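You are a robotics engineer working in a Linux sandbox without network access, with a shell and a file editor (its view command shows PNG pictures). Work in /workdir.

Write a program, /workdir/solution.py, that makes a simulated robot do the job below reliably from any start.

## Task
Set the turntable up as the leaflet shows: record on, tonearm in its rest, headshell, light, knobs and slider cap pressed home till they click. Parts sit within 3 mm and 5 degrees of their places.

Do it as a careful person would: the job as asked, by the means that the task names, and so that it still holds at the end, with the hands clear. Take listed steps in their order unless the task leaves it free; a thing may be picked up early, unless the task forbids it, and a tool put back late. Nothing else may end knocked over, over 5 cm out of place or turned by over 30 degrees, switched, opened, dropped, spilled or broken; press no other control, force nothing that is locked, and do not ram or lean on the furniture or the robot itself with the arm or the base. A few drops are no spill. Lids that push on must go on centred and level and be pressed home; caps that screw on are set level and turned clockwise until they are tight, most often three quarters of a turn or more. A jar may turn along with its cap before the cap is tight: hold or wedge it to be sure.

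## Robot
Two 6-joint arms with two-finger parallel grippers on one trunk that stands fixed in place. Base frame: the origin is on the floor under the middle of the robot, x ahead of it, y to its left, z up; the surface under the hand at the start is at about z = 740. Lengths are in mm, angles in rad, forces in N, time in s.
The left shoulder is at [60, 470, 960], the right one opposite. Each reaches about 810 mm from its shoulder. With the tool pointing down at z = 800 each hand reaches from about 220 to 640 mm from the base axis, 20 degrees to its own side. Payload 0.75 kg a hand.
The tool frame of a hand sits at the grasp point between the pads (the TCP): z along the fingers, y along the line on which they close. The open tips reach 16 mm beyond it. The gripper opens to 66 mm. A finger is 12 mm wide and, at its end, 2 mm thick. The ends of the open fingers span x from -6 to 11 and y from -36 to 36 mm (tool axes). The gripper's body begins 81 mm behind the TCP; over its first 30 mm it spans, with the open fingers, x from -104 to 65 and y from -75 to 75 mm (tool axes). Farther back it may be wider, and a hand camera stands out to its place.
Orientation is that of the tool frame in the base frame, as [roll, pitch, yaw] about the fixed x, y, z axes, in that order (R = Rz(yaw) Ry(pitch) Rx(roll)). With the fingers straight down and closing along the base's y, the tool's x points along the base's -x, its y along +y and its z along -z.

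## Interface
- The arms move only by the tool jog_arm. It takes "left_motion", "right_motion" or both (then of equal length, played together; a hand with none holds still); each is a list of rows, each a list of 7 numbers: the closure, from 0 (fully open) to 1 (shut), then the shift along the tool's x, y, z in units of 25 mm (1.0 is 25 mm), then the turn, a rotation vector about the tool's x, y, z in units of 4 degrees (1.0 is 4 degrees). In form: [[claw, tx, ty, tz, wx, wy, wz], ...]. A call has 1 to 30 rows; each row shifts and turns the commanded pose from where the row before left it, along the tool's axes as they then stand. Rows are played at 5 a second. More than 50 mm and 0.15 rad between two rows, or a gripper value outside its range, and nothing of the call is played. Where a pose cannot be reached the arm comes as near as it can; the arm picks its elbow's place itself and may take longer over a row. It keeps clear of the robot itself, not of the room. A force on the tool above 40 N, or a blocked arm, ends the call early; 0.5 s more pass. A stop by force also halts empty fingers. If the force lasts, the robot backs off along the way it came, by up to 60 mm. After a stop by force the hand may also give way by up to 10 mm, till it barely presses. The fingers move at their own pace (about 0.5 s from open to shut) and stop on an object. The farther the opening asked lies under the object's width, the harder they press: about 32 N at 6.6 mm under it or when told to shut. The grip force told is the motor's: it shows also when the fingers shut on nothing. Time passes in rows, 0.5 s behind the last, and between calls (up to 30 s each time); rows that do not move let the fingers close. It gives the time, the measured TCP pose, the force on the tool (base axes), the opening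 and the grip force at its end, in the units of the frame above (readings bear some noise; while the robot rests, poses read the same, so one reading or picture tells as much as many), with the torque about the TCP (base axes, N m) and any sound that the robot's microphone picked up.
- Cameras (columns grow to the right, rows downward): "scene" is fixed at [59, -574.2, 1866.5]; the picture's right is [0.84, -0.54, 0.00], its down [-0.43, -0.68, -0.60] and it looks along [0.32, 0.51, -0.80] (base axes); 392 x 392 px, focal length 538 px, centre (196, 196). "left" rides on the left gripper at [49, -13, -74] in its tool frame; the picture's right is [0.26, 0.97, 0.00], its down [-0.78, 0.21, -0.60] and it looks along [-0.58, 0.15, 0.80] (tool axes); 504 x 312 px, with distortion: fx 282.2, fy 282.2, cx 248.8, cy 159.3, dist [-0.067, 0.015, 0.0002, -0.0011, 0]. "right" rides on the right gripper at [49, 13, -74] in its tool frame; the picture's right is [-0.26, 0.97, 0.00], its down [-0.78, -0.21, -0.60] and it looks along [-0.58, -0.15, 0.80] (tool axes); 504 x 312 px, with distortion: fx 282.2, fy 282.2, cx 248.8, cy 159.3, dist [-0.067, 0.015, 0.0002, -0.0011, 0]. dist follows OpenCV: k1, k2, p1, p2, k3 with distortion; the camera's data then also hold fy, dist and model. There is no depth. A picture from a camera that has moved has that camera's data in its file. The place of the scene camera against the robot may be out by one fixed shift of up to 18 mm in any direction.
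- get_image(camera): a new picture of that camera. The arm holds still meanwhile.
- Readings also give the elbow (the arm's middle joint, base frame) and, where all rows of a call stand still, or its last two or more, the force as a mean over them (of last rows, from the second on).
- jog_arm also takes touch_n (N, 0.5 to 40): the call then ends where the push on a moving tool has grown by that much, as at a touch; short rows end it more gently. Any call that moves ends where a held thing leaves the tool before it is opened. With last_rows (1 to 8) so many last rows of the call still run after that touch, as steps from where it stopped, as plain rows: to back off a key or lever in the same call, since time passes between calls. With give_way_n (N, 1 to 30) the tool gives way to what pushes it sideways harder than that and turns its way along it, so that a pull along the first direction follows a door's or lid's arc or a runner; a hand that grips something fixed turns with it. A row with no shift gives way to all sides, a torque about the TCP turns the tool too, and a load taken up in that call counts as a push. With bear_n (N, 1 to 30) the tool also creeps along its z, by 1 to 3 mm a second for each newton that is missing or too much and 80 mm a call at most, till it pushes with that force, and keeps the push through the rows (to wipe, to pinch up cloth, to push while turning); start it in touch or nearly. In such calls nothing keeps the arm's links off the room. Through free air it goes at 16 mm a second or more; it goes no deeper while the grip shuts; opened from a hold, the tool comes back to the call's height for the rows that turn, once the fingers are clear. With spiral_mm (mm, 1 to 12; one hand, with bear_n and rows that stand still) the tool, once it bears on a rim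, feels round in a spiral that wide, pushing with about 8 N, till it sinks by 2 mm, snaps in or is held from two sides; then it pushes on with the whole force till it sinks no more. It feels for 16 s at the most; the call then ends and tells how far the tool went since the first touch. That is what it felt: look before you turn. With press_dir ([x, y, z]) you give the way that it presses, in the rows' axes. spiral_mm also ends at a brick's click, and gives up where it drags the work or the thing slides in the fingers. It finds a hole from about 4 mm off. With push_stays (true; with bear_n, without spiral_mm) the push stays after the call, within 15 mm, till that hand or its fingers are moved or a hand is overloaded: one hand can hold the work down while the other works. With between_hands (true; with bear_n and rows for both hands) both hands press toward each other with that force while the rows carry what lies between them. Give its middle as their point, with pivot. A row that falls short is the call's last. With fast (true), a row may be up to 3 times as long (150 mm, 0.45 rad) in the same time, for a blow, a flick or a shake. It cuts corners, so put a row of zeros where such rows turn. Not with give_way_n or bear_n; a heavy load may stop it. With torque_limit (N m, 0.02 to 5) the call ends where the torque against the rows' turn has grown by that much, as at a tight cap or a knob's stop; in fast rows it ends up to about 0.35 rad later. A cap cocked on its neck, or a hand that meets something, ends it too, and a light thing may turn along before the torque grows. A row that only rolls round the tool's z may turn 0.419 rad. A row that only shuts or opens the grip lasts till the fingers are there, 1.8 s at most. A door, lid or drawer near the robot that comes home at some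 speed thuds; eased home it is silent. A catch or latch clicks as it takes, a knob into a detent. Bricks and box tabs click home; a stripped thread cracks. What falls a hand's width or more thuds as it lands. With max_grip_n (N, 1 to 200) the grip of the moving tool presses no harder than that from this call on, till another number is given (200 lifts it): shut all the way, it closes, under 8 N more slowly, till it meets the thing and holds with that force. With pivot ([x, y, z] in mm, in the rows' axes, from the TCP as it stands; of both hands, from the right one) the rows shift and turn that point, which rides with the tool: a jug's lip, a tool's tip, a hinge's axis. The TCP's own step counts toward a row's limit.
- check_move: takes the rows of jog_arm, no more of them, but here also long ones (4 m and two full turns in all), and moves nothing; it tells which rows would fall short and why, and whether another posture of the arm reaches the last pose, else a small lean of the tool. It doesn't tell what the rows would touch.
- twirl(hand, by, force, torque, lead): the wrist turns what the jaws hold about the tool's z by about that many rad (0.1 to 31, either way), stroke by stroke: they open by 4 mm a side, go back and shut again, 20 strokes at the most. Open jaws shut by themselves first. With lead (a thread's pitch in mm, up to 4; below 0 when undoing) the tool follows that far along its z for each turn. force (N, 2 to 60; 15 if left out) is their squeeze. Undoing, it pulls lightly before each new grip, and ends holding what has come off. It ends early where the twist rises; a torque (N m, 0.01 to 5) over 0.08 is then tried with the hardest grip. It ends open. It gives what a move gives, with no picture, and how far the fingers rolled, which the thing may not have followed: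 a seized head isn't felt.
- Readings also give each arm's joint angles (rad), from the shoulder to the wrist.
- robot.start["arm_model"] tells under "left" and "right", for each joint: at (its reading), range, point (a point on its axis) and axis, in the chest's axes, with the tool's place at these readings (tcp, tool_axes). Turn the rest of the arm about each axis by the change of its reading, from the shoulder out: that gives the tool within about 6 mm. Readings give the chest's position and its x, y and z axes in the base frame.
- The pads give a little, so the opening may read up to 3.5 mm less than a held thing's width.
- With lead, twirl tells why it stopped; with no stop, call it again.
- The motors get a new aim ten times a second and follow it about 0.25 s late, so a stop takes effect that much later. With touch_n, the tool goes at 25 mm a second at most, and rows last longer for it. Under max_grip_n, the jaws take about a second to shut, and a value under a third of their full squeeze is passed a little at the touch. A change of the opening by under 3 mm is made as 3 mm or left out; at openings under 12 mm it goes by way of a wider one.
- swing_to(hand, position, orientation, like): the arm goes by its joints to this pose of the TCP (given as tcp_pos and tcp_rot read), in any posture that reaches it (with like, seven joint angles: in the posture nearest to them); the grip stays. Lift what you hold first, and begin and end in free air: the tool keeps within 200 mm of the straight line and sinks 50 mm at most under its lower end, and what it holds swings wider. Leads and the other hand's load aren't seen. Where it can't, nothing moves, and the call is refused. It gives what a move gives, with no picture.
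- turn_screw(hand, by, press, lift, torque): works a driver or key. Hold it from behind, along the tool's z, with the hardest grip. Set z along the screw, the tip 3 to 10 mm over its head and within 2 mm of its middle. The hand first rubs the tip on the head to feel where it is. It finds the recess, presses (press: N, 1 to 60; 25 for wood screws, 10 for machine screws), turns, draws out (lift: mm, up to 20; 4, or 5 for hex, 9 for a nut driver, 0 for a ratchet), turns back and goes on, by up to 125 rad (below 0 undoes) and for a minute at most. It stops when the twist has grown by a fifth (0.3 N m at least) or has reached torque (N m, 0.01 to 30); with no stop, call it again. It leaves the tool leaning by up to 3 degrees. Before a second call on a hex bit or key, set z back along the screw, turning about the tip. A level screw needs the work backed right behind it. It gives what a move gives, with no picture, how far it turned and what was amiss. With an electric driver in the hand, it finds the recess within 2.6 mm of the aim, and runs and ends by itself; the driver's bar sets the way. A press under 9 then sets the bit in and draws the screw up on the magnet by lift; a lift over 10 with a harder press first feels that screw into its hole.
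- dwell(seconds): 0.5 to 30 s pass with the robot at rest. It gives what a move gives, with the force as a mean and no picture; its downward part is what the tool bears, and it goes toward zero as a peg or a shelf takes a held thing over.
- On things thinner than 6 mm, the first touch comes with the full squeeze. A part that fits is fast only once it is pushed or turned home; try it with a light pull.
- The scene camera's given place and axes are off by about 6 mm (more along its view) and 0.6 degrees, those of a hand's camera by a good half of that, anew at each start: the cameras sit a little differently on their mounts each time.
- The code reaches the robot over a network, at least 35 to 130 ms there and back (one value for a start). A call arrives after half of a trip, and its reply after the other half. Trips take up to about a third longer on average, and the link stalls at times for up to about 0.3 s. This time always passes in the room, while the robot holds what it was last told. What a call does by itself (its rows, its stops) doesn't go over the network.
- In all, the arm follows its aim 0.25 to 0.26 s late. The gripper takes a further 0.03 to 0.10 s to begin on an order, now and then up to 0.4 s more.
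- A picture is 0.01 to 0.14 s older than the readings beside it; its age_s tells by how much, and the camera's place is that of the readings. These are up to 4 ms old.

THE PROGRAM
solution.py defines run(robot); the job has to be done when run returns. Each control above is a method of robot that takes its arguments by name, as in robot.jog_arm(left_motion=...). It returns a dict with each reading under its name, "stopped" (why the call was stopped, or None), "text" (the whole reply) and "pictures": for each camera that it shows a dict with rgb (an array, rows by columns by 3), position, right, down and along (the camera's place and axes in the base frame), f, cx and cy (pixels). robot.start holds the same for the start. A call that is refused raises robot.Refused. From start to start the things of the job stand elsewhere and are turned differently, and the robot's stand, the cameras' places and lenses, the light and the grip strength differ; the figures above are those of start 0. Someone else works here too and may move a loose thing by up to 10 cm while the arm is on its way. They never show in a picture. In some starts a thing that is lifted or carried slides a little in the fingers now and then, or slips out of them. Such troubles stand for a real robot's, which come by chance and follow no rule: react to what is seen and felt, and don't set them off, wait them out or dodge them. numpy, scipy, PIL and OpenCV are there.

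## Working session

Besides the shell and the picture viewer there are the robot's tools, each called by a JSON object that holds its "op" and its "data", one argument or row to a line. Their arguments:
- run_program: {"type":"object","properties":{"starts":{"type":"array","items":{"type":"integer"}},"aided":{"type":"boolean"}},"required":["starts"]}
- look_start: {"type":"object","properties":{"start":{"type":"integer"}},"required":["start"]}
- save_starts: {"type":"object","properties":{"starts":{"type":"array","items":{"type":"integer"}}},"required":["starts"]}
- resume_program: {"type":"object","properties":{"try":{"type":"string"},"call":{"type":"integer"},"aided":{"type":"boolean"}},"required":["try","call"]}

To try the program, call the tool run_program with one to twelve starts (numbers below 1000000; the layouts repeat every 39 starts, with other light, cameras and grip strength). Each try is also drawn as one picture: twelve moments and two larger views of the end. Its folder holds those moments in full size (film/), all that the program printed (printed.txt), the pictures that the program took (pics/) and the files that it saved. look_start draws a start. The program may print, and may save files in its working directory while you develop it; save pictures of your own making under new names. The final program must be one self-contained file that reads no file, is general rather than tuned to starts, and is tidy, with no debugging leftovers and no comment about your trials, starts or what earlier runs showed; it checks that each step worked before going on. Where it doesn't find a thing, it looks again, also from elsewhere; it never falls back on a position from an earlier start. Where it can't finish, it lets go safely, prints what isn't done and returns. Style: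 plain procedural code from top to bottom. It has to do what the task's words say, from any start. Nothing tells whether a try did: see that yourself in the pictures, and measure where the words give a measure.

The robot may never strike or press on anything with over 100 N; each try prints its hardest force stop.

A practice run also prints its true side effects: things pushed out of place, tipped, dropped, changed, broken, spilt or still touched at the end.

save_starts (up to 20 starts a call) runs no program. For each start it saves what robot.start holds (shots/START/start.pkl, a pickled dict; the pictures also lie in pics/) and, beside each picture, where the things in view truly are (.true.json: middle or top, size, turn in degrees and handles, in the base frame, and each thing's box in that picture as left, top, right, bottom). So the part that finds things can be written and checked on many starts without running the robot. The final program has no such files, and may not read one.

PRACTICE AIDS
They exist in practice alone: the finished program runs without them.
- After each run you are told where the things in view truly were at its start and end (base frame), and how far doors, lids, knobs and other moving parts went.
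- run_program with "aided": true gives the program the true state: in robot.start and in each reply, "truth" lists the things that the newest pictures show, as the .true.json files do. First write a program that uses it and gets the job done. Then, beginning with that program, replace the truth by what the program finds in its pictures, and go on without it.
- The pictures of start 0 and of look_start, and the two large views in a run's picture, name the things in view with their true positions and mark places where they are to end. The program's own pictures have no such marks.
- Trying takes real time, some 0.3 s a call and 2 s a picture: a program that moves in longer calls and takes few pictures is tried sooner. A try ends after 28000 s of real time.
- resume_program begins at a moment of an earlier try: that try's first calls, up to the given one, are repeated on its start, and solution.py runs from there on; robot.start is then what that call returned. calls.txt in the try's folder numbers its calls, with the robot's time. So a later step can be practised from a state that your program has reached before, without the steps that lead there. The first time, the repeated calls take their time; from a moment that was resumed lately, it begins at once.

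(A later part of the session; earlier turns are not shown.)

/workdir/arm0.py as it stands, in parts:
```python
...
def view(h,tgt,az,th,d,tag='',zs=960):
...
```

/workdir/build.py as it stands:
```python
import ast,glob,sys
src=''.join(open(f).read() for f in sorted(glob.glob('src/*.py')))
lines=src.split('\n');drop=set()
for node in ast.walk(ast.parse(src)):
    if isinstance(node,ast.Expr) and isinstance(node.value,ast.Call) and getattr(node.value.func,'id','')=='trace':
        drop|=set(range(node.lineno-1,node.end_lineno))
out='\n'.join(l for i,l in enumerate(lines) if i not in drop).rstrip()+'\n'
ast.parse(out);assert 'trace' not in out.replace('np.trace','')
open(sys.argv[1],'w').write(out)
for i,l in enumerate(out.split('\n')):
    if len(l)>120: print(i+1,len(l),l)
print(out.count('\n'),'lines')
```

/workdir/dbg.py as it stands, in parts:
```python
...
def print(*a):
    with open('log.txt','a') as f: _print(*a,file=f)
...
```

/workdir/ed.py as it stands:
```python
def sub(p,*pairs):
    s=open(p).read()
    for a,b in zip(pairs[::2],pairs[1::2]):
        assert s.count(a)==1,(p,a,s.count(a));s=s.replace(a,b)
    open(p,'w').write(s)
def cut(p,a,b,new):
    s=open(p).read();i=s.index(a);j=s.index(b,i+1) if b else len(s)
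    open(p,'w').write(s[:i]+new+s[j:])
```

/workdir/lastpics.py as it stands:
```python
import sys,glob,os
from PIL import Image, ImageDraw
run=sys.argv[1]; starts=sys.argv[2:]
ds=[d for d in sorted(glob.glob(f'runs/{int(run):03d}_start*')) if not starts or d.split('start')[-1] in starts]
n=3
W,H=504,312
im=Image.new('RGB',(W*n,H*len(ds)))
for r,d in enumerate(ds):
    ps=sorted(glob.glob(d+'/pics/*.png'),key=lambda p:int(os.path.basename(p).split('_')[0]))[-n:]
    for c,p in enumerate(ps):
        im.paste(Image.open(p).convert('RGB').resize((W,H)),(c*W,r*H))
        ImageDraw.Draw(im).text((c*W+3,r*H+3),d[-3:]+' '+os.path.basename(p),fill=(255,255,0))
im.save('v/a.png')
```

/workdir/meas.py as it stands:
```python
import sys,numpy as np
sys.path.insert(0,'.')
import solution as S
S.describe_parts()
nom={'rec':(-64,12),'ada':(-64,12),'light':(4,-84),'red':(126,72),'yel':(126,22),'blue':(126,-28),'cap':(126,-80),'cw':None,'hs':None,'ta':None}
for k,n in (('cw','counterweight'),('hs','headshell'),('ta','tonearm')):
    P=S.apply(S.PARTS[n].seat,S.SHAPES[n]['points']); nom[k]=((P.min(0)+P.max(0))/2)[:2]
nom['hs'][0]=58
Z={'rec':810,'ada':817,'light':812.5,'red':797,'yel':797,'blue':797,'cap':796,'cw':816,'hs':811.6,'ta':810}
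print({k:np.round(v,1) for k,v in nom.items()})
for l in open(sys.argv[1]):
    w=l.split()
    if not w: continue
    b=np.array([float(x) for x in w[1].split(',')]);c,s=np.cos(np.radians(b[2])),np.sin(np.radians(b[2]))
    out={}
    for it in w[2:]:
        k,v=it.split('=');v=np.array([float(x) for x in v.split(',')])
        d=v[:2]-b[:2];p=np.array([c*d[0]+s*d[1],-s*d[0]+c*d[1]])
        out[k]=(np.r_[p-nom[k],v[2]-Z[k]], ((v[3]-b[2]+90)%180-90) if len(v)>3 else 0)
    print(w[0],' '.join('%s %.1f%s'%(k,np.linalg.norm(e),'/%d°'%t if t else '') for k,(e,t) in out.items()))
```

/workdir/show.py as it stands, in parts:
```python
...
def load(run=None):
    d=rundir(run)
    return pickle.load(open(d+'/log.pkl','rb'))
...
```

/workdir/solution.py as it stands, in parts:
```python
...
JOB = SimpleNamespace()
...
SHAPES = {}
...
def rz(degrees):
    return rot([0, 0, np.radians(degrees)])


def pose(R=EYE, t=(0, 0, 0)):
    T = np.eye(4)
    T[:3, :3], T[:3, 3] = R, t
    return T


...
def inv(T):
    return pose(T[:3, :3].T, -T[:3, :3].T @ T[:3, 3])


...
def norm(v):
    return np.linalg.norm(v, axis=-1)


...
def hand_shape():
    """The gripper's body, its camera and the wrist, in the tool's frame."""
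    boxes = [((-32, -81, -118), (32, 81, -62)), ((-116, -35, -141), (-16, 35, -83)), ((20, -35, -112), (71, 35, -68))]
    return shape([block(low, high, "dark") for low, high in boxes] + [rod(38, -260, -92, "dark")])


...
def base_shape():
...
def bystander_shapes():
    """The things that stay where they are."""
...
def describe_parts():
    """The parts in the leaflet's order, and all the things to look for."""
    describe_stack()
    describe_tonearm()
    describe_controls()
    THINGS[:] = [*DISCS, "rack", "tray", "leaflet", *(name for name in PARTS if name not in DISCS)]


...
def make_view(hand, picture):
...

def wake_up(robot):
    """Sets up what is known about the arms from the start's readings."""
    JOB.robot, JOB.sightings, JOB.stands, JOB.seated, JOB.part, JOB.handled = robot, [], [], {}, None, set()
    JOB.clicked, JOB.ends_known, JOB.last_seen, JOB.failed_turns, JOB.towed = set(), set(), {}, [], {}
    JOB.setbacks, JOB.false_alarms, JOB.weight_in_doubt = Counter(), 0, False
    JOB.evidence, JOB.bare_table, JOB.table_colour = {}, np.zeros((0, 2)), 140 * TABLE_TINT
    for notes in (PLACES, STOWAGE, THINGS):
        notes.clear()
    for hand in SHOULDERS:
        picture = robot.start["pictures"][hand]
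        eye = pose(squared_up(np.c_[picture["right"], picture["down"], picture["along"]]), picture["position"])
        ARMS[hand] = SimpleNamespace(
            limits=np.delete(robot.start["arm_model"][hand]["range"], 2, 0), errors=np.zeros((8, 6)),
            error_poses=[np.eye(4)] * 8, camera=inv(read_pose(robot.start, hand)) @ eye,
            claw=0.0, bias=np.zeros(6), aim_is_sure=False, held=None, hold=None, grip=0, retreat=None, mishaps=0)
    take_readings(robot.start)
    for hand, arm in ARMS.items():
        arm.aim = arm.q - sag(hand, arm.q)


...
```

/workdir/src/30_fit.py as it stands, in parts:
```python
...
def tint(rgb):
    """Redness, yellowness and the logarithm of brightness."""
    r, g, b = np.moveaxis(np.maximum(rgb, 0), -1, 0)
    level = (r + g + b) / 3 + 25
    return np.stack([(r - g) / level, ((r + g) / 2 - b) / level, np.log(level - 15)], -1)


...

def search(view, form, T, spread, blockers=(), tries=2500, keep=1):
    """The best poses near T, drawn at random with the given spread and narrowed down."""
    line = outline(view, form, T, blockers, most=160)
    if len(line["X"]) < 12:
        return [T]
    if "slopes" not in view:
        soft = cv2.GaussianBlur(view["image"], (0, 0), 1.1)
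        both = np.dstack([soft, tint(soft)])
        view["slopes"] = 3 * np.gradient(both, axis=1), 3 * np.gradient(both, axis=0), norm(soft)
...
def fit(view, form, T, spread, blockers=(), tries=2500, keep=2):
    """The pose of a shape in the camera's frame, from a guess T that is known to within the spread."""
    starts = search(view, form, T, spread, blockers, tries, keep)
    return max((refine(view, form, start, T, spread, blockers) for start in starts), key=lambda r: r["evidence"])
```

{"op": "run_program", "data": {
  "starts": [293,294,295,296,297,298,299,300,301,302,303,304]
}}

```text
start 293: the program ran to its end; ended at 1326 s after 684 calls; force stops 0; side effects: none; picture: runs/053_start293/film.png
truly, at the start (base frame, mm): turntable base middle [418.0, 128.0, 780.0], turned -89.0 degrees; spindle hub middle [233.0, 237.0, 761.0], turned -153.0 degrees; platter middle [307.0, 402.0, 747.0], turned 82.0 degrees; slipmat middle [530.0, 411.0, 832.0], turned -99.0 degrees; single adapter middle [260.0, 164.0, 748.0], turned -84.0 degrees; vinyl record middle [588.0, 401.0, 835.0], turned -99.0 degrees; tonearm middle [485.0, -78.0, 753.0], turned -92.0 degrees; counterweight middle [456.0, -169.0, 770.0], turned -88.0 degrees; headshell middle [213.0, -66.0, 749.0], turned -114.0 degrees; target light middle [309.0, -193.0, 747.0], turned -37.0 degrees; red knob middle [344.0, -299.0, 749.0], turned -110.0 degrees; yellow knob middle [220.0, 37.0, 749.0], turned 151.0 degrees; blue knob middle [372.0, -177.0, 749.0], turned -50.0 degrees; slider cap middle [447.0, -259.0, 747.0], turned 11.0 degrees; parts block middle [481.0, -167.0, 750.0], turned -88.0 degrees; leaflet middle [719.0, -11.0, 873.0], turned -98.0 degrees
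truly, at the end (base frame, mm): turntable base middle [417.0, 128.0, 780.0], turned -89.0 degrees; spindle hub middle [429.0, 192.0, 808.0], turned -13.0 degrees; single adapter middle [429.0, 192.0, 817.0], turned 138.0 degrees; vinyl record middle [428.0, 193.0, 810.0], turned 26.0 degrees; tonearm middle [443.0, 71.0, 810.0], turned -89.0 degrees; counterweight middle [496.0, 71.0, 816.0], turned -89.0 degrees; headshell middle [350.0, 70.0, 812.0], turned -89.0 degrees; target light middle [334.0, 123.0, 813.0], turned -96.0 degrees; red knob middle [491.0, 3.0, 797.0], turned 100.0 degrees; yellow knob middle [441.0, 2.0, 797.0], turned -100.0 degrees; blue knob middle [391.0, 2.0, 797.0], turned 171.0 degrees; slider cap middle [339.0, 1.0, 796.0], turned -90.0 degrees
The turntable is set up.

start 294: the program ran to its end; ended at 1210 s after 591 calls; force stops 0; side effects: none; picture: runs/053_start294/film.png
truly, at the start (base frame, mm): turntable base middle [500.0, 20.0, 780.0], turned -88.0 degrees; spindle hub middle [306.0, 164.0, 761.0], turned 56.0 degrees; platter middle [339.0, 311.0, 747.0], turned -6.0 degrees; slipmat middle [580.0, 327.0, 832.0], turned -116.0 degrees; single adapter middle [293.0, 32.0, 748.0], turned -75.0 degrees; vinyl record middle [632.0, 301.0, 835.0], turned -116.0 degrees; tonearm middle [481.0, -184.0, 753.0], turned -97.0 degrees; counterweight middle [508.0, -273.0, 770.0], turned -90.0 degrees; headshell middle [429.0, -251.0, 749.0], turned -119.0 degrees; target light middle [630.0, -310.0, 747.0], turned 119.0 degrees; red knob middle [356.0, -191.0, 749.0], turned 180.0 degrees; yellow knob middle [396.0, -343.0, 749.0], turned -126.0 degrees; blue knob middle [338.0, -62.0, 749.0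], turned 178.0 degrees; slider cap middle [327.0, -244.0, 747.0], turned 26.0 degrees; record rack middle [606.0, 313.0, 760.0], turned -116.0 degrees; parts block middle [533.0, -272.0, 750.0], turned -90.0 degrees
truly, at the end (base frame, mm): turntable base middle [499.0, 19.0, 780.0], turned -88.0 degrees; spindle hub middle [509.0, 84.0, 808.0], turned -73.0 degrees; platter middle [509.0, 84.0, 799.0], turned -170.0 degrees; single adapter middle [509.0, 84.0, 817.0], turned -5.0 degrees; vinyl record middle [509.0, 84.0, 810.0], turned 60.0 degrees; tonearm middle [526.0, -38.0, 810.0], turned -88.0 degrees; counterweight middle [578.0, -36.0, 816.0], turned -88.0 degrees; headshell middle [433.0, -41.0, 812.0], turned -88.0 degrees; red knob middle [575.0, -104.0, 797.0], turned 62.0 degrees; yellow knob middle [525.0, -106.0, 797.0], turned 105.0 degrees; blue knob middle [475.0, -107.0, 797.0], turned 162.0 degrees; slider cap middle [423.0, -109.0, 796.0], turned -89.0 degrees
The turntable is set up.

start 295: the simulator could not run this start; take another

start 296: the program ran to its end; ended at 1380 s after 692 calls; force stops 0; side effects: none; picture: runs/053_start296/film.png
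truly, at the start (base frame, mm): turntable base middle [430.0, 30.0, 780.0], turned -93.0 degrees; spindle hub middle [244.0, 210.0, 761.0], turned -158.0 degrees; platter middle [304.0, 381.0, 747.0], turned -179.0 degrees; slipmat middle [458.0, 354.0, 832.0], turned -103.0 degrees; single adapter middle [216.0, 125.0, 748.0], turned -149.0 degrees; vinyl record middle [515.0, 341.0, 835.0], turned -103.0 degrees; tonearm middle [457.0, -183.0, 753.0], turned -86.0 degrees; counterweight middle [445.0, -284.0, 770.0], turned -87.0 degrees; headshell middle [208.0, -69.0, 749.0], turned -81.0 degrees; target light middle [335.0, -209.0, 747.0], turned 45.0 degrees; red knob middle [231.0, -191.0, 749.0], turned 95.0 degrees; yellow knob middle [220.0, -125.0, 749.0], turned 7.0 degrees; blue knob middle [288.0, -296.0, 749.0], turned 59.0 degrees; slider cap middle [610.0, -288.0, 747.0], turned -111.0 degrees; record rack middle [487.0, 347.0, 760.0], turned -103.0 degrees; parts block middle [470.0, -282.0, 750.0], turned -87.0 degrees
truly, at the end (base frame, mm): turntable base middle [430.0, 30.0, 780.0], turned -93.0 degrees; spindle hub middle [445.0, 94.0, 808.0], turned 59.0 degrees; platter middle [445.0, 93.0, 799.0], turned -173.0 degrees; slipmat middle [445.0, 94.0, 808.0], turned 26.0 degrees; single adapter middle [445.0, 94.0, 817.0], turned 0.0 degrees; vinyl record middle [445.0, 95.0, 810.0], turned -152.0 degrees; tonearm middle [452.0, -29.0, 810.0], turned -92.0 degrees; counterweight middle [505.0, -31.0, 816.0], turned 88.0 degrees; headshell middle [359.0, -26.0, 812.0], turned -91.0 degrees; target light middle [346.0, 31.0, 813.0], turned 86.0 degrees; red knob middle [496.0, -99.0, 797.0], turned -67.0 degrees; yellow knob middle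 [446.0, -97.0, 797.0], turned -135.0 degrees; blue knob middle [396.0, -94.0, 797.0], turned -104.0 degrees; slider cap middle [344.0, -92.0, 796.0], turned -94.0 degrees
The turntable is set up.

start 297: the simulator could not run this start; take another

start 298: the simulator could not run this start; take another

start 299: the program ran to its end; ended at 1468 s after 759 calls; force stops 0; side effects: none; picture: runs/053_start299/film.png
truly, at the start (base frame, mm): turntable base middle [583.0, 12.0, 780.0], turned -87.0 degrees; spindle hub middle [370.0, -203.0, 761.0], turned 130.0 degrees; platter middle [437.0, 410.0, 747.0], turned -157.0 degrees; slipmat middle [608.0, 324.0, 832.0], turned -94.0 degrees; single adapter middle [360.0, -23.0, 748.0], turned -63.0 degrees; vinyl record middle [666.0, 320.0, 835.0], turned -94.0 degrees; tonearm middle [597.0, -190.0, 753.0], turned -85.0 degrees; counterweight middle [629.0, -267.0, 770.0], turned -99.0 degrees; headshell middle [408.0, -93.0, 749.0], turned -108.0 degrees; target light middle [442.0, -211.0, 747.0], turned 112.0 degrees; red knob middle [508.0, -334.0, 749.0], turned -111.0 degrees; yellow knob middle [413.0, -49.0, 749.0], turned 92.0 degrees; blue knob middle [442.0, -332.0, 749.0], turned 28.0 degrees; slider cap middle [595.0, -355.0, 747.0], turned -92.0 degrees; parts block middle [654.0, -270.0, 750.0], turned -99.0 degrees; record rack middle [637.0, 322.0, 760.0], turned -94.0 degrees
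truly, at the end (base frame, mm): turntable base middle [562.0, -10.0, 780.0], turned -94.0 degrees; spindle hub middle [578.0, 53.0, 808.0], turned -128.0 degrees; platter middle [578.0, 54.0, 799.0], turned -2.0 degrees; single adapter middle [578.0, 53.0, 817.0], turned -48.0 degrees; vinyl record middle [578.0, 54.0, 810.0], turned 14.0 degrees; tonearm middle [583.0, -70.0, 810.0], turned -94.0 degrees; counterweight middle [635.0, -73.0, 816.0], turned -94.0 degrees; headshell middle [490.0, -64.0, 812.0], turned -94.0 degrees; target light middle [478.0, -8.0, 813.0], turned -169.0 degrees; red knob middle [625.0, -141.0, 797.0], turned -35.0 degrees; yellow knob middle [575.0, -137.0, 797.0], turned 81.0 degrees; blue knob middle [525.0, -134.0, 797.0], turned 174.0 degrees; slider cap middle [474.0, -130.0, 796.0], turned -95.0 degrees
The turntable is set up.

start 300: the program ran to its end; ended at 1207 s after 620 calls; force stops 0; side effects: none; picture: runs/053_start300/film.png
truly, at the start (base frame, mm): turntable base middle [405.0, -25.0, 780.0], turned -88.0 degrees; spindle hub middle [245.0, 94.0, 761.0], turned 88.0 degrees; platter middle [314.0, 288.0, 747.0], turned 84.0 degrees; slipmat middle [449.0, 256.0, 832.0], turned -85.0 degrees; single adapter middle [229.0, -46.0, 748.0], turned 59.0 degrees; vinyl record middle [507.0, 261.0, 835.0], turned -85.0 degrees; tonearm middle [430.0, -248.0, 753.0], turned -93.0 degrees; counterweight middle [445.0, -337.0, 770.0], turned -105.0 degrees; headshell middle [232.0, -221.0, 749.0], turned -72.0 degrees; red knob middle [316.0, -385.0, 749.0], turned 139.0 degrees; yellow knob middle [215.0, -146.0, 749.0], turned -5.0 degrees; blue knob middle [377.0, -340.0, 749.0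], turned 156.0 degrees; slider cap middle [569.0, -286.0, 747.0], turned -164.0 degrees; parts block middle [469.0, -343.0, 750.0], turned -105.0 degrees; record rack middle [478.0, 258.0, 760.0], turned -85.0 degrees; leaflet middle [713.0, 12.0, 873.0], turned -92.0 degrees
truly, at the end (base frame, mm): turntable base middle [405.0, -25.0, 780.0], turned -88.0 degrees; single adapter middle [414.0, 39.0, 817.0], turned -20.0 degrees; vinyl record middle [414.0, 40.0, 810.0], turned 33.0 degrees; tonearm middle [431.0, -82.0, 810.0], turned -88.0 degrees; counterweight middle [484.0, -81.0, 816.0], turned 92.0 degrees; headshell middle [338.0, -86.0, 812.0], turned -88.0 degrees; target light middle [321.0, -32.0, 813.0], turned -42.0 degrees; red knob middle [481.0, -149.0, 797.0], turned 21.0 degrees; yellow knob middle [431.0, -150.0, 797.0], turned -141.0 degrees; blue knob middle [381.0, -152.0, 797.0], turned 29.0 degrees; slider cap middle [329.0, -154.0, 796.0], turned -88.0 degrees
The turntable is set up.

start 301: the program ran to its end; ended at 1202 s after 603 calls; force stops 0; side effects: none; picture: runs/053_start301/film.png
truly, at the start (base frame, mm): turntable base middle [429.0, 24.0, 780.0], turned -84.0 degrees; spindle hub middle [238.0, 132.0, 761.0], turned -66.0 degrees; platter middle [277.0, 416.0, 747.0], turned 107.0 degrees; slipmat middle [422.0, 331.0, 832.0], turned -98.0 degrees; single adapter middle [219.0, -34.0, 748.0], turned -91.0 degrees; vinyl record middle [480.0, 323.0, 835.0], turned -98.0 degrees; tonearm middle [455.0, -187.0, 753.0], turned -88.0 degrees; counterweight middle [437.0, -318.0, 770.0], turned -69.0 degrees; headshell middle [305.0, -190.0, 749.0], turned -85.0 degrees; target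 light middle [386.0, -231.0, 747.0], turned -8.0 degrees; red knob middle [239.0, -167.0, 749.0], turned -141.0 degrees; yellow knob middle [317.0, -324.0, 749.0], turned 1.0 degrees; blue knob middle [287.0, -277.0, 749.0], turned 116.0 degrees; slider cap middle [453.0, -405.0, 747.0], turned 16.0 degrees; parts block middle [460.0, -308.0, 750.0], turned -69.0 degrees; record rack middle [452.0, 327.0, 760.0], turned -98.0 degrees
truly, at the end (base frame, mm): turntable base middle [429.0, 24.0, 780.0], turned -84.0 degrees; spindle hub middle [434.0, 89.0, 808.0], turned 152.0 degrees; single adapter middle [434.0, 89.0, 817.0], turned -105.0 degrees; vinyl record middle [434.0, 90.0, 810.0], turned -150.0 degrees; tonearm middle [459.0, -31.0, 810.0], turned -85.0 degrees; counterweight middle [511.0, -27.0, 816.0], turned 95.0 degrees; headshell middle [366.0, -40.0, 812.0], turned -85.0 degrees; target light middle [345.0, 11.0, 813.0], turned -103.0 degrees; red knob middle [513.0, -94.0, 797.0], turned 66.0 degrees; yellow knob middle [463.0, -99.0, 797.0], turned -94.0 degrees; blue knob middle [414.0, -104.0, 797.0], turned 21.0 degrees; slider cap middle [362.0, -110.0, 796.0], turned -85.0 degrees
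The turntable is set up.

start 302: the program ran to its end; ended at 1306 s after 625 calls; force stops 0; side effects: none; picture: runs/053_start302/film.png
truly, at the start (base frame, mm): turntable base middle [519.0, -30.0, 780.0], turned -84.0 degrees; spindle hub middle [373.0, 211.0, 761.0], turned 178.0 degrees; platter middle [380.0, 358.0, 747.0], turned 75.0 degrees; slipmat middle [571.0, 288.0, 832.0], turned -90.0 degrees; single adapter middle [309.0, 17.0, 748.0], turned -111.0 degrees; vinyl record middle [629.0, 288.0, 835.0], turned -90.0 degrees; tonearm middle [532.0, -264.0, 753.0], turned -92.0 degrees; counterweight middle [551.0, -365.0, 770.0], turned -88.0 degrees; headshell middle [348.0, -154.0, 749.0], turned -93.0 degrees; target light middle [299.0, -291.0, 747.0], turned 81.0 degrees; red knob middle [481.0, -320.0, 749.0], turned 151.0 degrees; yellow knob middle [337.0, -87.0, 749.0], turned -173.0 degrees; blue knob middle [344.0, -285.0, 749.0], turned -57.0 degrees; slider cap middle [679.0, -189.0, 747.0], turned -92.0 degrees; record rack middle [601.0, 288.0, 760.0], turned -90.0 degrees; parts block middle [576.0, -364.0, 750.0], turned -88.0 degrees
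truly, at the end (base frame, mm): turntable base middle [518.0, -30.0, 780.0], turned -84.0 degrees; spindle hub middle [523.0, 35.0, 808.0], turned 130.0 degrees; single adapter middle [523.0, 35.0, 817.0], turned -136.0 degrees; vinyl record middle [522.0, 35.0, 810.0], turned -99.0 degrees; tonearm middle [549.0, -85.0, 810.0], turned -83.0 degrees; counterweight middle [600.0, -79.0, 816.0], turned -83.0 degrees; headshell middle [456.0, -95.0, 812.0], turned -84.0 degrees; target light middle [435.0, -43.0, 813.0], turned -159.0 degrees; red knob middle [603.0, -147.0, 797.0], turned -124.0 degrees; yellow knob middle [553.0, -153.0, 797.0], turned 173.0 degrees; blue knob middle [504.0, -158.0, 797.0], turned 88.0 degrees; slider cap middle [452.0, -164.0, 796.0], turned 95.0 degrees
The turntable is set up.

start 303: the program ran to its end; ended at 1306 s after 674 calls; force stops 0; side effects: none; picture: runs/053_start303/film.png
truly, at the start (base frame, mm): turntable base middle [609.0, -44.0, 780.0], turned -87.0 degrees; spindle hub middle [369.0, -131.0, 761.0], turned 7.0 degrees; platter middle [448.0, 265.0, 747.0], turned 118.0 degrees; slipmat middle [612.0, 287.0, 832.0], turned -96.0 degrees; single adapter middle [428.0, 92.0, 748.0], turned -7.0 degrees; vinyl record middle [670.0, 281.0, 835.0], turned -96.0 degrees; tonearm middle [600.0, -247.0, 753.0], turned -89.0 degrees; counterweight middle [548.0, -378.0, 770.0], turned -51.0 degrees; headshell middle [438.0, -210.0, 749.0], turned -117.0 degrees; target light middle [462.0, -280.0, 747.0], turned 62.0 degrees; red knob middle [748.0, -280.0, 749.0], turned -36.0 degrees; yellow knob middle [367.0, -341.0, 749.0], turned -159.0 degrees; blue knob middle [355.0, 56.0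, 749.0], turned 140.0 degrees; slider cap middle [362.0, -269.0, 747.0], turned -139.0 degrees; record rack middle [641.0, 284.0, 760.0], turned -96.0 degrees; parts block middle [567.0, -362.0, 750.0], turned -51.0 degrees
truly, at the end (base frame, mm): turntable base middle [581.0, -62.0, 780.0], turned -81.0 degrees; spindle hub middle [583.0, 3.0, 808.0], turned 50.0 degrees; platter middle [583.0, 3.0, 799.0], turned 118.0 degrees; single adapter middle [583.0, 3.0, 817.0], turned -54.0 degrees; vinyl record middle [583.0, 3.0, 810.0], turned 27.0 degrees; tonearm middle [615.0, -115.0, 810.0], turned -80.0 degrees; counterweight middle [668.0, -106.0, 816.0], turned -80.0 degrees; headshell middle [524.0, -131.0, 812.0], turned -81.0 degrees; target light middle [499.0, -80.0, 813.0], turned 2.0 degrees; red knob middle [673.0, -175.0, 797.0], turned -7.0 degrees; yellow knob middle [623.0, -183.0, 797.0], turned 23.0 degrees; blue knob middle [574.0, -191.0, 797.0], turned 108.0 degrees; slider cap middle [523.0, -199.0, 796.0], turned -80.0 degrees
The turntable is set up.

start 304: the program ran to its end; ended at 1431 s after 738 calls; force stops 2, the hardest at 40 N; side effects: none; picture: runs/053_start304/film.png
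truly, at the start (base frame, mm): turntable base middle [493.0, 10.0, 780.0], turned -96.0 degrees; spindle hub middle [315.0, 117.0, 761.0], turned -106.0 degrees; platter middle [341.0, 371.0, 747.0], turned -3.0 degrees; slipmat middle [535.0, 290.0, 832.0], turned -85.0 degrees; single adapter middle [280.0, -230.0, 748.0], turned -170.0 degrees; vinyl record middle [593.0, 295.0, 835.0], turned -85.0 degrees; tonearm middle [495.0, -190.0, 753.0], turned -90.0 degrees; counterweight middle [568.0, -266.0, 770.0], turned -78.0 degrees; headshell middle [289.0, -130.0, 749.0], turned -92.0 degrees; target light middle [311.0, -364.0, 747.0], turned -16.0 degrees; red knob middle [434.0, -319.0, 749.0], turned -1.0 degrees; yellow knob middle [317.0, 192.0, 749.0], turned 22.0 degrees; blue knob middle [305.0, 45.0, 749.0], turned -101.0 degrees; slider cap middle [389.0, -270.0, 747.0], turned -130.0 degrees; record rack middle [564.0, 293.0, 760.0], turned -85.0 degrees; parts block middle [592.0, -260.0, 750.0], turned -78.0 degrees
truly, at the end (base frame, mm): turntable base middle [530.0, 8.0, 780.0], turned -102.0 degrees; spindle hub middle [556.0, 68.0, 808.0], turned -179.0 degrees; single adapter middle [556.0, 67.0, 817.0], turned -49.0 degrees; vinyl record middle [555.0, 68.0, 810.0], turned -118.0 degrees; tonearm middle [542.0, -54.0, 810.0], turned -102.0 degrees; counterweight middle [595.0, -65.0, 816.0], turned -102.0 degrees; headshell middle [451.0, -35.0, 812.0], turned -102.0 degrees; target light middle [447.0, 21.0, 813.0], turned 164.0 degrees; red knob middle [574.0, -131.0, 797.0], turned -172.0 degrees; yellow knob middle [525.0, -120.0, 797.0], turned 41.0 degrees; blue knob middle [476.0, -110.0, 797.0], turned -122.0 degrees;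 slider cap middle [426.0, -99.0, 796.0], turned -104.0 degrees
The turntable is set up.
```

```bash
cd /workdir; for d in runs/053_start29[578]; do echo $d $(ls $d/pics | grep -c png) $(ls $d/pics | tail -1); done; python - <<'E'
import glob
for d in sorted(glob.glob('runs/053_start*/calls.txt')):
    L=[l.split() for l in open(d)]
    t=[float(l[1]) for l in L]
    g=sorted(((t[i]-t[i-1],L[i][0],L[i][3]) for i in range(1,len(L))),reverse=True)
    print(d[5:17],' '.join('%.0fs@%s:%s'%(a,b,c[:3]) for a,b,c in g[:4]))
E
cat > e53.txt <<'E'
293 417,128,-89 ada=429,192,817 rec=428,193,810 ta=443,71,810,-89 cw=496,71,816 hs=350,70,812,-89 light=334,123,813 red=491,3,797 yel=441,2,797 blue=391,2,797 cap=339,1,796,-90
294 499,19,-88 ada=509,84,817 rec=509,84,810 ta=526,-38,810,-88 cw=578,-36,816 hs=433,-41,812,-88 red=575,-104,797 yel=525,-106,797 blue=475,-107,797 cap=423,-109,796,-89
296 430,30,-93 ada=445,94,817 rec=445,95,810 ta=452,-29,810,-92 cw=505,-31,816 hs=359,-26,812,-91 light=346,31,813 red=496,-99,797 yel=446,-97,797 blue=396,-94,797 cap=344,-92,796,-94
299 562,-10,-94 ada=578,53,817 rec=578,54,810 ta=583,-70,810,-94 cw=635,-73,816 hs=490,-64,812,-94 light=478,-8,813 red=625,-141,797 yel=575,-137,797 blue=525,-134,797 cap=474,-130,796,-95
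300 405,-25,-88 ada=414,39,817 rec=414,40,810 ta=431,-82,810,-88 cw=484,-81,816 hs=338,-86,812,-88 light=321,-32,813 red=481,-149,797 yel=431,-150,797 blue=381,-152,797 cap=329,-154,796,-88
301 429,24,-84 ada=434,89,817 rec=434,90,810 ta=459,-31,810,-85 cw=511,-27,816 hs=366,-40,812,-85 light=345,11,813 red=513,-94,797 yel=463,-99,797 blue=414,-104,797 cap=362,-110,796,-85
302 518,-30,-84 ada=523,35,817 rec=522,35,810 ta=549,-85,810,-83 cw=600,-79,816 hs=456,-95,812,-84 light=435,-43,813 red=603,-147,797 yel=553,-153,797 blue=504,-158,797 cap=452,-164,796,95
303 581,-62,-81 ada=583,3,817 rec=583,3,810 ta=615,-115,810,-80 cw=668,-106,816 hs=524,-131,812,-81 light=499,-80,813 red=673,-175,797 yel=623,-183,797 blue=574,-191,797 cap=523,-199,796,-80
304 530,8,-102 ada=556,67,817 rec=555,68,810 ta=542,-54,810,-102 cw=595,-65,816 hs=451,-35,812,-102 light=447,21,813 red=574,-131,797 yel=525,-120,797 blue=476,-110,797 cap=426,-99,796,-104
E
python meas.py e53.txt | tail -n +2; python lastpics.py 53 294 302 304
```

```text
runs/053_start295 30 104_right.png
runs/053_start297 25 089_right.png
runs/053_start298 30 104_right.png
053_start293 32s@95:swi 19s@92:swi 11s@86:swi 10s@71:swi
053_start294 32s@83:swi 20s@74:swi 18s@68:swi 18s@80:swi
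053_start296 32s@88:swi 23s@142:swi 17s@85:swi 14s@79:swi
053_start299 32s@84:swi 19s@81:swi 12s@54:swi 11s@57:swi
053_start300 32s@88:swi 20s@532:jog 10s@64:swi 9s@57:swi
053_start301 25s@96:swi 24s@90:swi 24s@115:swi 23s@93:swi
053_start302 32s@75:swi 18s@72:swi 17s@98:jog 12s@45:swi
053_start303 15s@117:jog 9s@54:swi 9s@57:swi 8s@254:jog
053_start304 32s@90:swi 17s@87:swi 15s@295:swi 9s@66:swi
293 ada 1.1 rec 0.8 ta 0.7 cw 0.4 hs 1.3 light 1.1 red 0.3 yel 0.4 blue 0.5 cap 0.4/-1°
294 ada 0.7 rec 0.7 ta 0.5 cw 1.0 hs 0.5 red 0.5 yel 0.4 blue 1.0 cap 0.8/-1°
296 ada 0.8 rec 1.7 ta 0.6/1° cw 1.0 hs 1.7/2° light 0.8 red 0.9 yel 0.6 blue 0.7 cap 0.6/-1°
299 ada 0.4 rec 1.1 ta 0.7 cw 0.8 hs 1.0 light 0.5 red 0.3 yel 0.3 blue 0.4 cap 0.6/-1°
300 ada 0.8 rec 1.0 ta 0.5 cw 1.2 hs 1.2 light 0.5 red 0.7 yel 0.4 blue 0.4 cap 0.5
301 ada 0.3 rec 1.1 ta 0.4/-1° cw 2.2 hs 1.6/-1° light 1.0 red 0.8 yel 1.1 blue 0.4 cap 0.7/-1°
302 ada 0.3 rec 1.2 ta 0.6/1° cw 1.7 hs 0.5 light 0.6 red 0.8 yel 0.1 blue 0.7 cap 0.5/-1°
303 ada 0.2 rec 0.2 ta 0.9/1° cw 1.4 hs 1.7 light 1.1 red 1.2 yel 0.6 blue 1.0 cap 1.3/1°
304 ada 1.5 rec 0.1 ta 0.2 cw 0.8 hs 0.7 light 0.7 red 0.8 yel 0.4 blue 0.7 cap 0.6/-2°
```

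View /workdir/v/a.png

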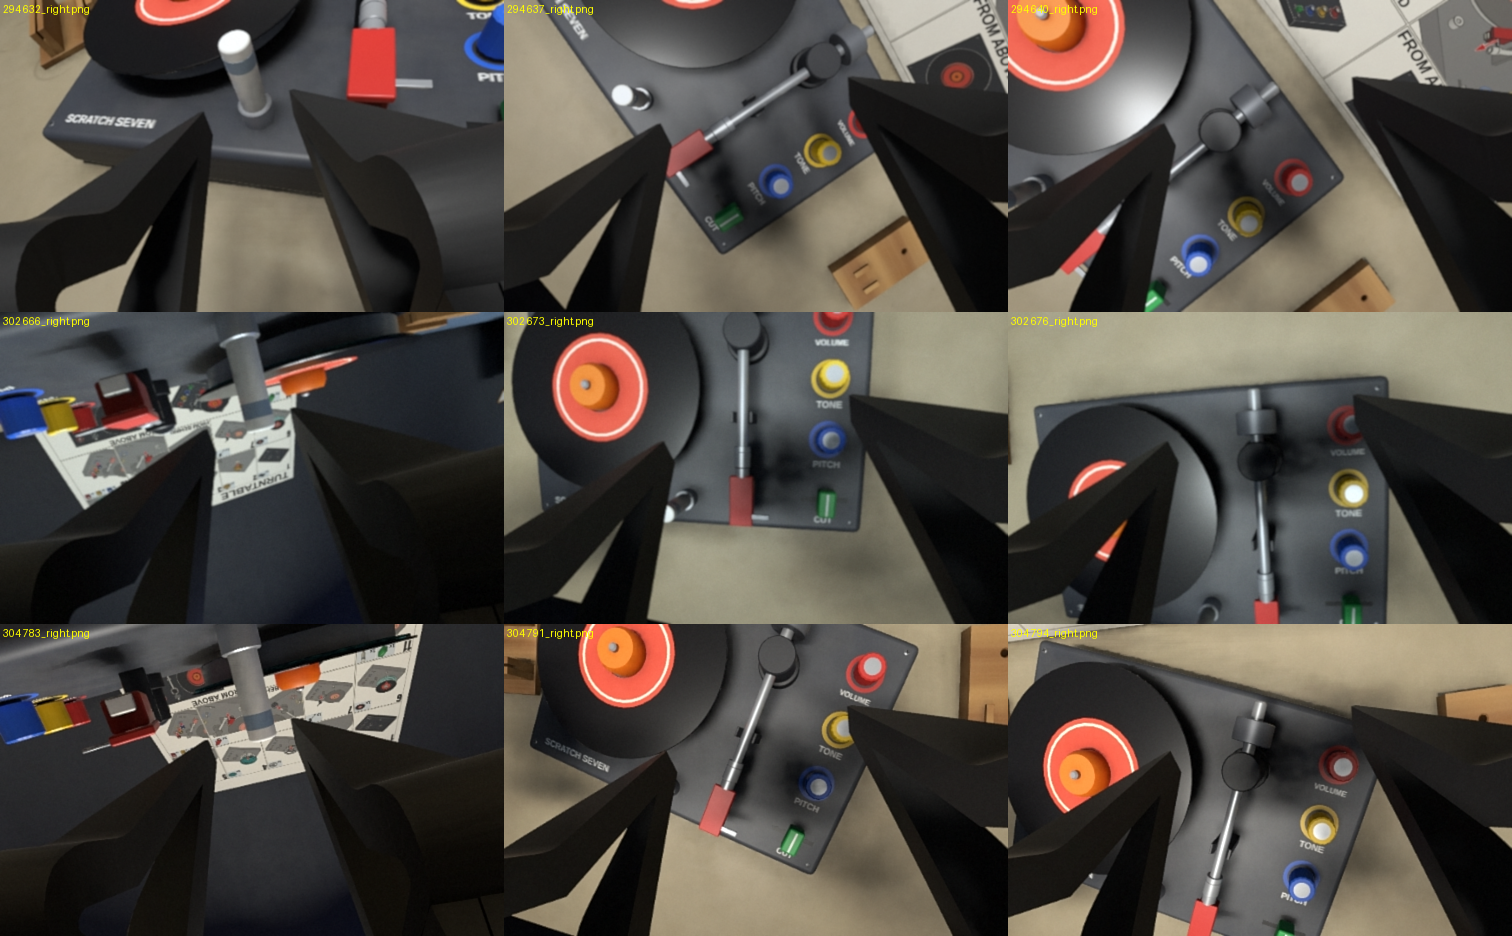

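```bash
cd /workdir; grep -n "slopes\|RSS" dbg.py src/*.py | cut -c1-220; sed -n '/^def make_view/,/^def [a-z_]*(.*:$/p' src/30_fit.py src/60_sight.py | head -30; sed -n '/^def take_picture/,/^$/p' src/*.py; sed -n '/^def add_sighting/,/^$/p' src/*.py; free -m
```

```text
dbg.py:61:        if t=='view' and 'live' in o and o['i']<v['i']-1: o.pop('live').pop('slopes',None)
dbg.py:67:    import resource;print('RSS',resource.getrusage(0).ru_maxrss//1000,'CPU %.0f'%time.process_time())
dbg.py:107:    QUIET[0]=1;_ts(v,*a);QUIET[0]=0;v.pop('slopes',None)
src/30_fit.py:100:    if "slopes" not in view:
src/30_fit.py:103:        view["slopes"] = 3 * np.gradient(both, axis=1), 3 * np.gradient(both, axis=0), norm(soft)
src/30_fit.py:104:    dx, dy, level = view["slopes"]
src/40_kin.py:92:def sighting_slopes(hand, q, stand):
src/40_kin.py:97:    arm_slopes = np.zeros((6, 2, 8, 6))
src/40_kin.py:100:            arm_slopes[:, list(ARMS).index(hand), k] = -carry_matrix(inv(thing) @ frame)
src/40_kin.py:101:    stand_slopes = np.zeros((6, len(JOB.stands), 3))
src/40_kin.py:103:        stand_slopes[:, stand] = np.eye(6)[:, [0, 1, 5]]
src/40_kin.py:105:    return inv(eye) @ thing, np.c_[arm_slopes.reshape(6, -1), stand_slopes.reshape(6, -1)], noise @ noise.T
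src/40_kin.py:115:            expected, A, noise = sighting_slopes(s["hand"], s["q"], s["stand"])
src/60_sight.py:67:    expected, A, noise = sighting_slopes(view["hand"], view["q"], len(JOB.stands) - 1)
def take_picture(hand):
    """A picture of a hand's camera, with the camera's true place."""
    return make_view(hand, listen(JOB.robot.get_image(camera=hand))["pictures"][hand])

def add_sighting(view, found, stand):
    JOB.sightings.append(dict(hand=view["hand"], q=view["q"], stand=stand, T=found["T"],
                              information=found["information"]))
    calibrate()
    view["T"] = tool_pose(view["hand"], view["q"]) @ camera_pose(view["hand"])
    if JOB.stands:
        note_base(JOB.stands[-1])

               total        used        free      shared  buff/cache   available
Mem:            3984         400        3370          13         464        3583
Swap:              0           0           0
```

```bash
cd /workdir; cp solution.py final_053.py; python - <<'E'
from ed import sub
sub('src/30_fit.py','''    if "slopes" not in view:
        soft = cv2.GaussianBlur(view["image"], (0, 0), 1.1)
        both = np.dstack([soft, tint(soft)])
        view["slopes"] = 3 * np.gradient(both, axis=1), 3 * np.gradient(both, axis=0), norm(soft)
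    dx, dy, level = view["slopes"]
''','''    dx, dy, level = slopes_of(view)
''','''def search(view, form, T,''','''def slopes_of(view):
    """A picture's colour slopes and brightness. They are bulky, so they are kept for one picture only."""
    if JOB.sloped_view is not view:
        soft = cv2.GaussianBlur(view["image"], (0, 0), 1.1)
        both = np.dstack([soft, tint(soft)])
        JOB.sloped_view, JOB.slopes = view, (3 * np.gradient(both, axis=1), 3 * np.gradient(both, axis=0), norm(soft))
    return JOB.slopes


def search(view, form, T,''')
import glob
f=[p for p in glob.glob('src/*.py') if 'def wake_up' in open(p).read()][0]
sub(f,'JOB.setbacks, JOB.false_alarms, JOB.weight_in_doubt = Counter(), 0, False','JOB.setbacks, JOB.false_alarms, JOB.weight_in_doubt, JOB.sloped_view = Counter(), 0, False, None')
E
python build.py new.py; diff final_053.py new.py; sed -n '/^def make_view/,/^$/p' new.py; cat > mem.py <<'E'
import sys,glob,json,resource,importlib,numpy as np
from PIL import Image
S=importlib.import_module(sys.argv[1]); import pickle
class R: start=pickle.load(open('shots/0/start.pkl','rb'))
S.wake_up(R); S.SHAPES.update(S.bystander_shapes(), base=S.base_shape(), hand=S.hand_shape()); S.describe_parts()
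print('before',resource.getrusage(0).ru_maxrss//1000,'MB')
vs=[S.make_view('left',R.start['pictures']['left']) for _ in range(28)]
T=S.pose(S.rz(-89),(445,23,740))
out=[S.fit(v,S.SHAPES['base'],S.inv(v['T'])@T,np.eye(6)*[3,3,3,.03,.03,.03],tries=400) for v in vs]
print('after',resource.getrusage(0).ru_maxrss//1000,'MB',out[-1]['support'],out[-1]['T'][:3,3])
E
python mem.py final_053; python mem.py new
```

```text
2385 lines
603a604,612
> def slopes_of(view):
>     """A picture's colour slopes and brightness. They are bulky, so they are kept for one picture only."""
>     if JOB.sloped_view is not view:
>         soft = cv2.GaussianBlur(view["image"], (0, 0), 1.1)
>         both = np.dstack([soft, tint(soft)])
>         JOB.sloped_view, JOB.slopes = view, (3 * np.gradient(both, axis=1), 3 * np.gradient(both, axis=0), norm(soft))
>     return JOB.slopes
> 
> 
609,613c618
<     if "slopes" not in view:
<         soft = cv2.GaussianBlur(view["image"], (0, 0), 1.1)
<         both = np.dstack([soft, tint(soft)])
<         view["slopes"] = 3 * np.gradient(both, axis=1), 3 * np.gradient(both, axis=0), norm(soft)
<     dx, dy, level = view["slopes"]
---
>     dx, dy, level = slopes_of(view)
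956c961
<     JOB.setbacks, JOB.false_alarms, JOB.weight_in_doubt = Counter(), 0, False
---
>     JOB.setbacks, JOB.false_alarms, JOB.weight_in_doubt, JOB.sloped_view = Counter(), 0, False, None
def make_view(hand, picture):
    arm = ARMS[hand]
    rgb = np.asarray(picture["rgb"])
    return dict(hand=hand, q=arm.q, width=arm.width, rgb=rgb, image=rgb.astype(np.float32), f=picture["f"],
                fy=picture.get("fy", picture["f"]), cx=picture["cx"] - 0.5, cy=picture["cy"] - 0.5,
                dist=np.array(picture.get("dist", np.zeros(5)), float), T=tool_pose(hand) @ camera_pose(hand),
                shows_base=False)

before 101 MB
after 397 MB 0.15829817321924858 [-170.26667939 -110.76935083  389.32480104]
before 100 MB
after 187 MB 0.15829817321924858 [-170.26667939 -110.76935083  389.32480104]
```

```bash
cd /workdir; mv new.py solution.py; cp solution.py final_054.py; cp -r src src_bak54
```

```text
(no output)
```

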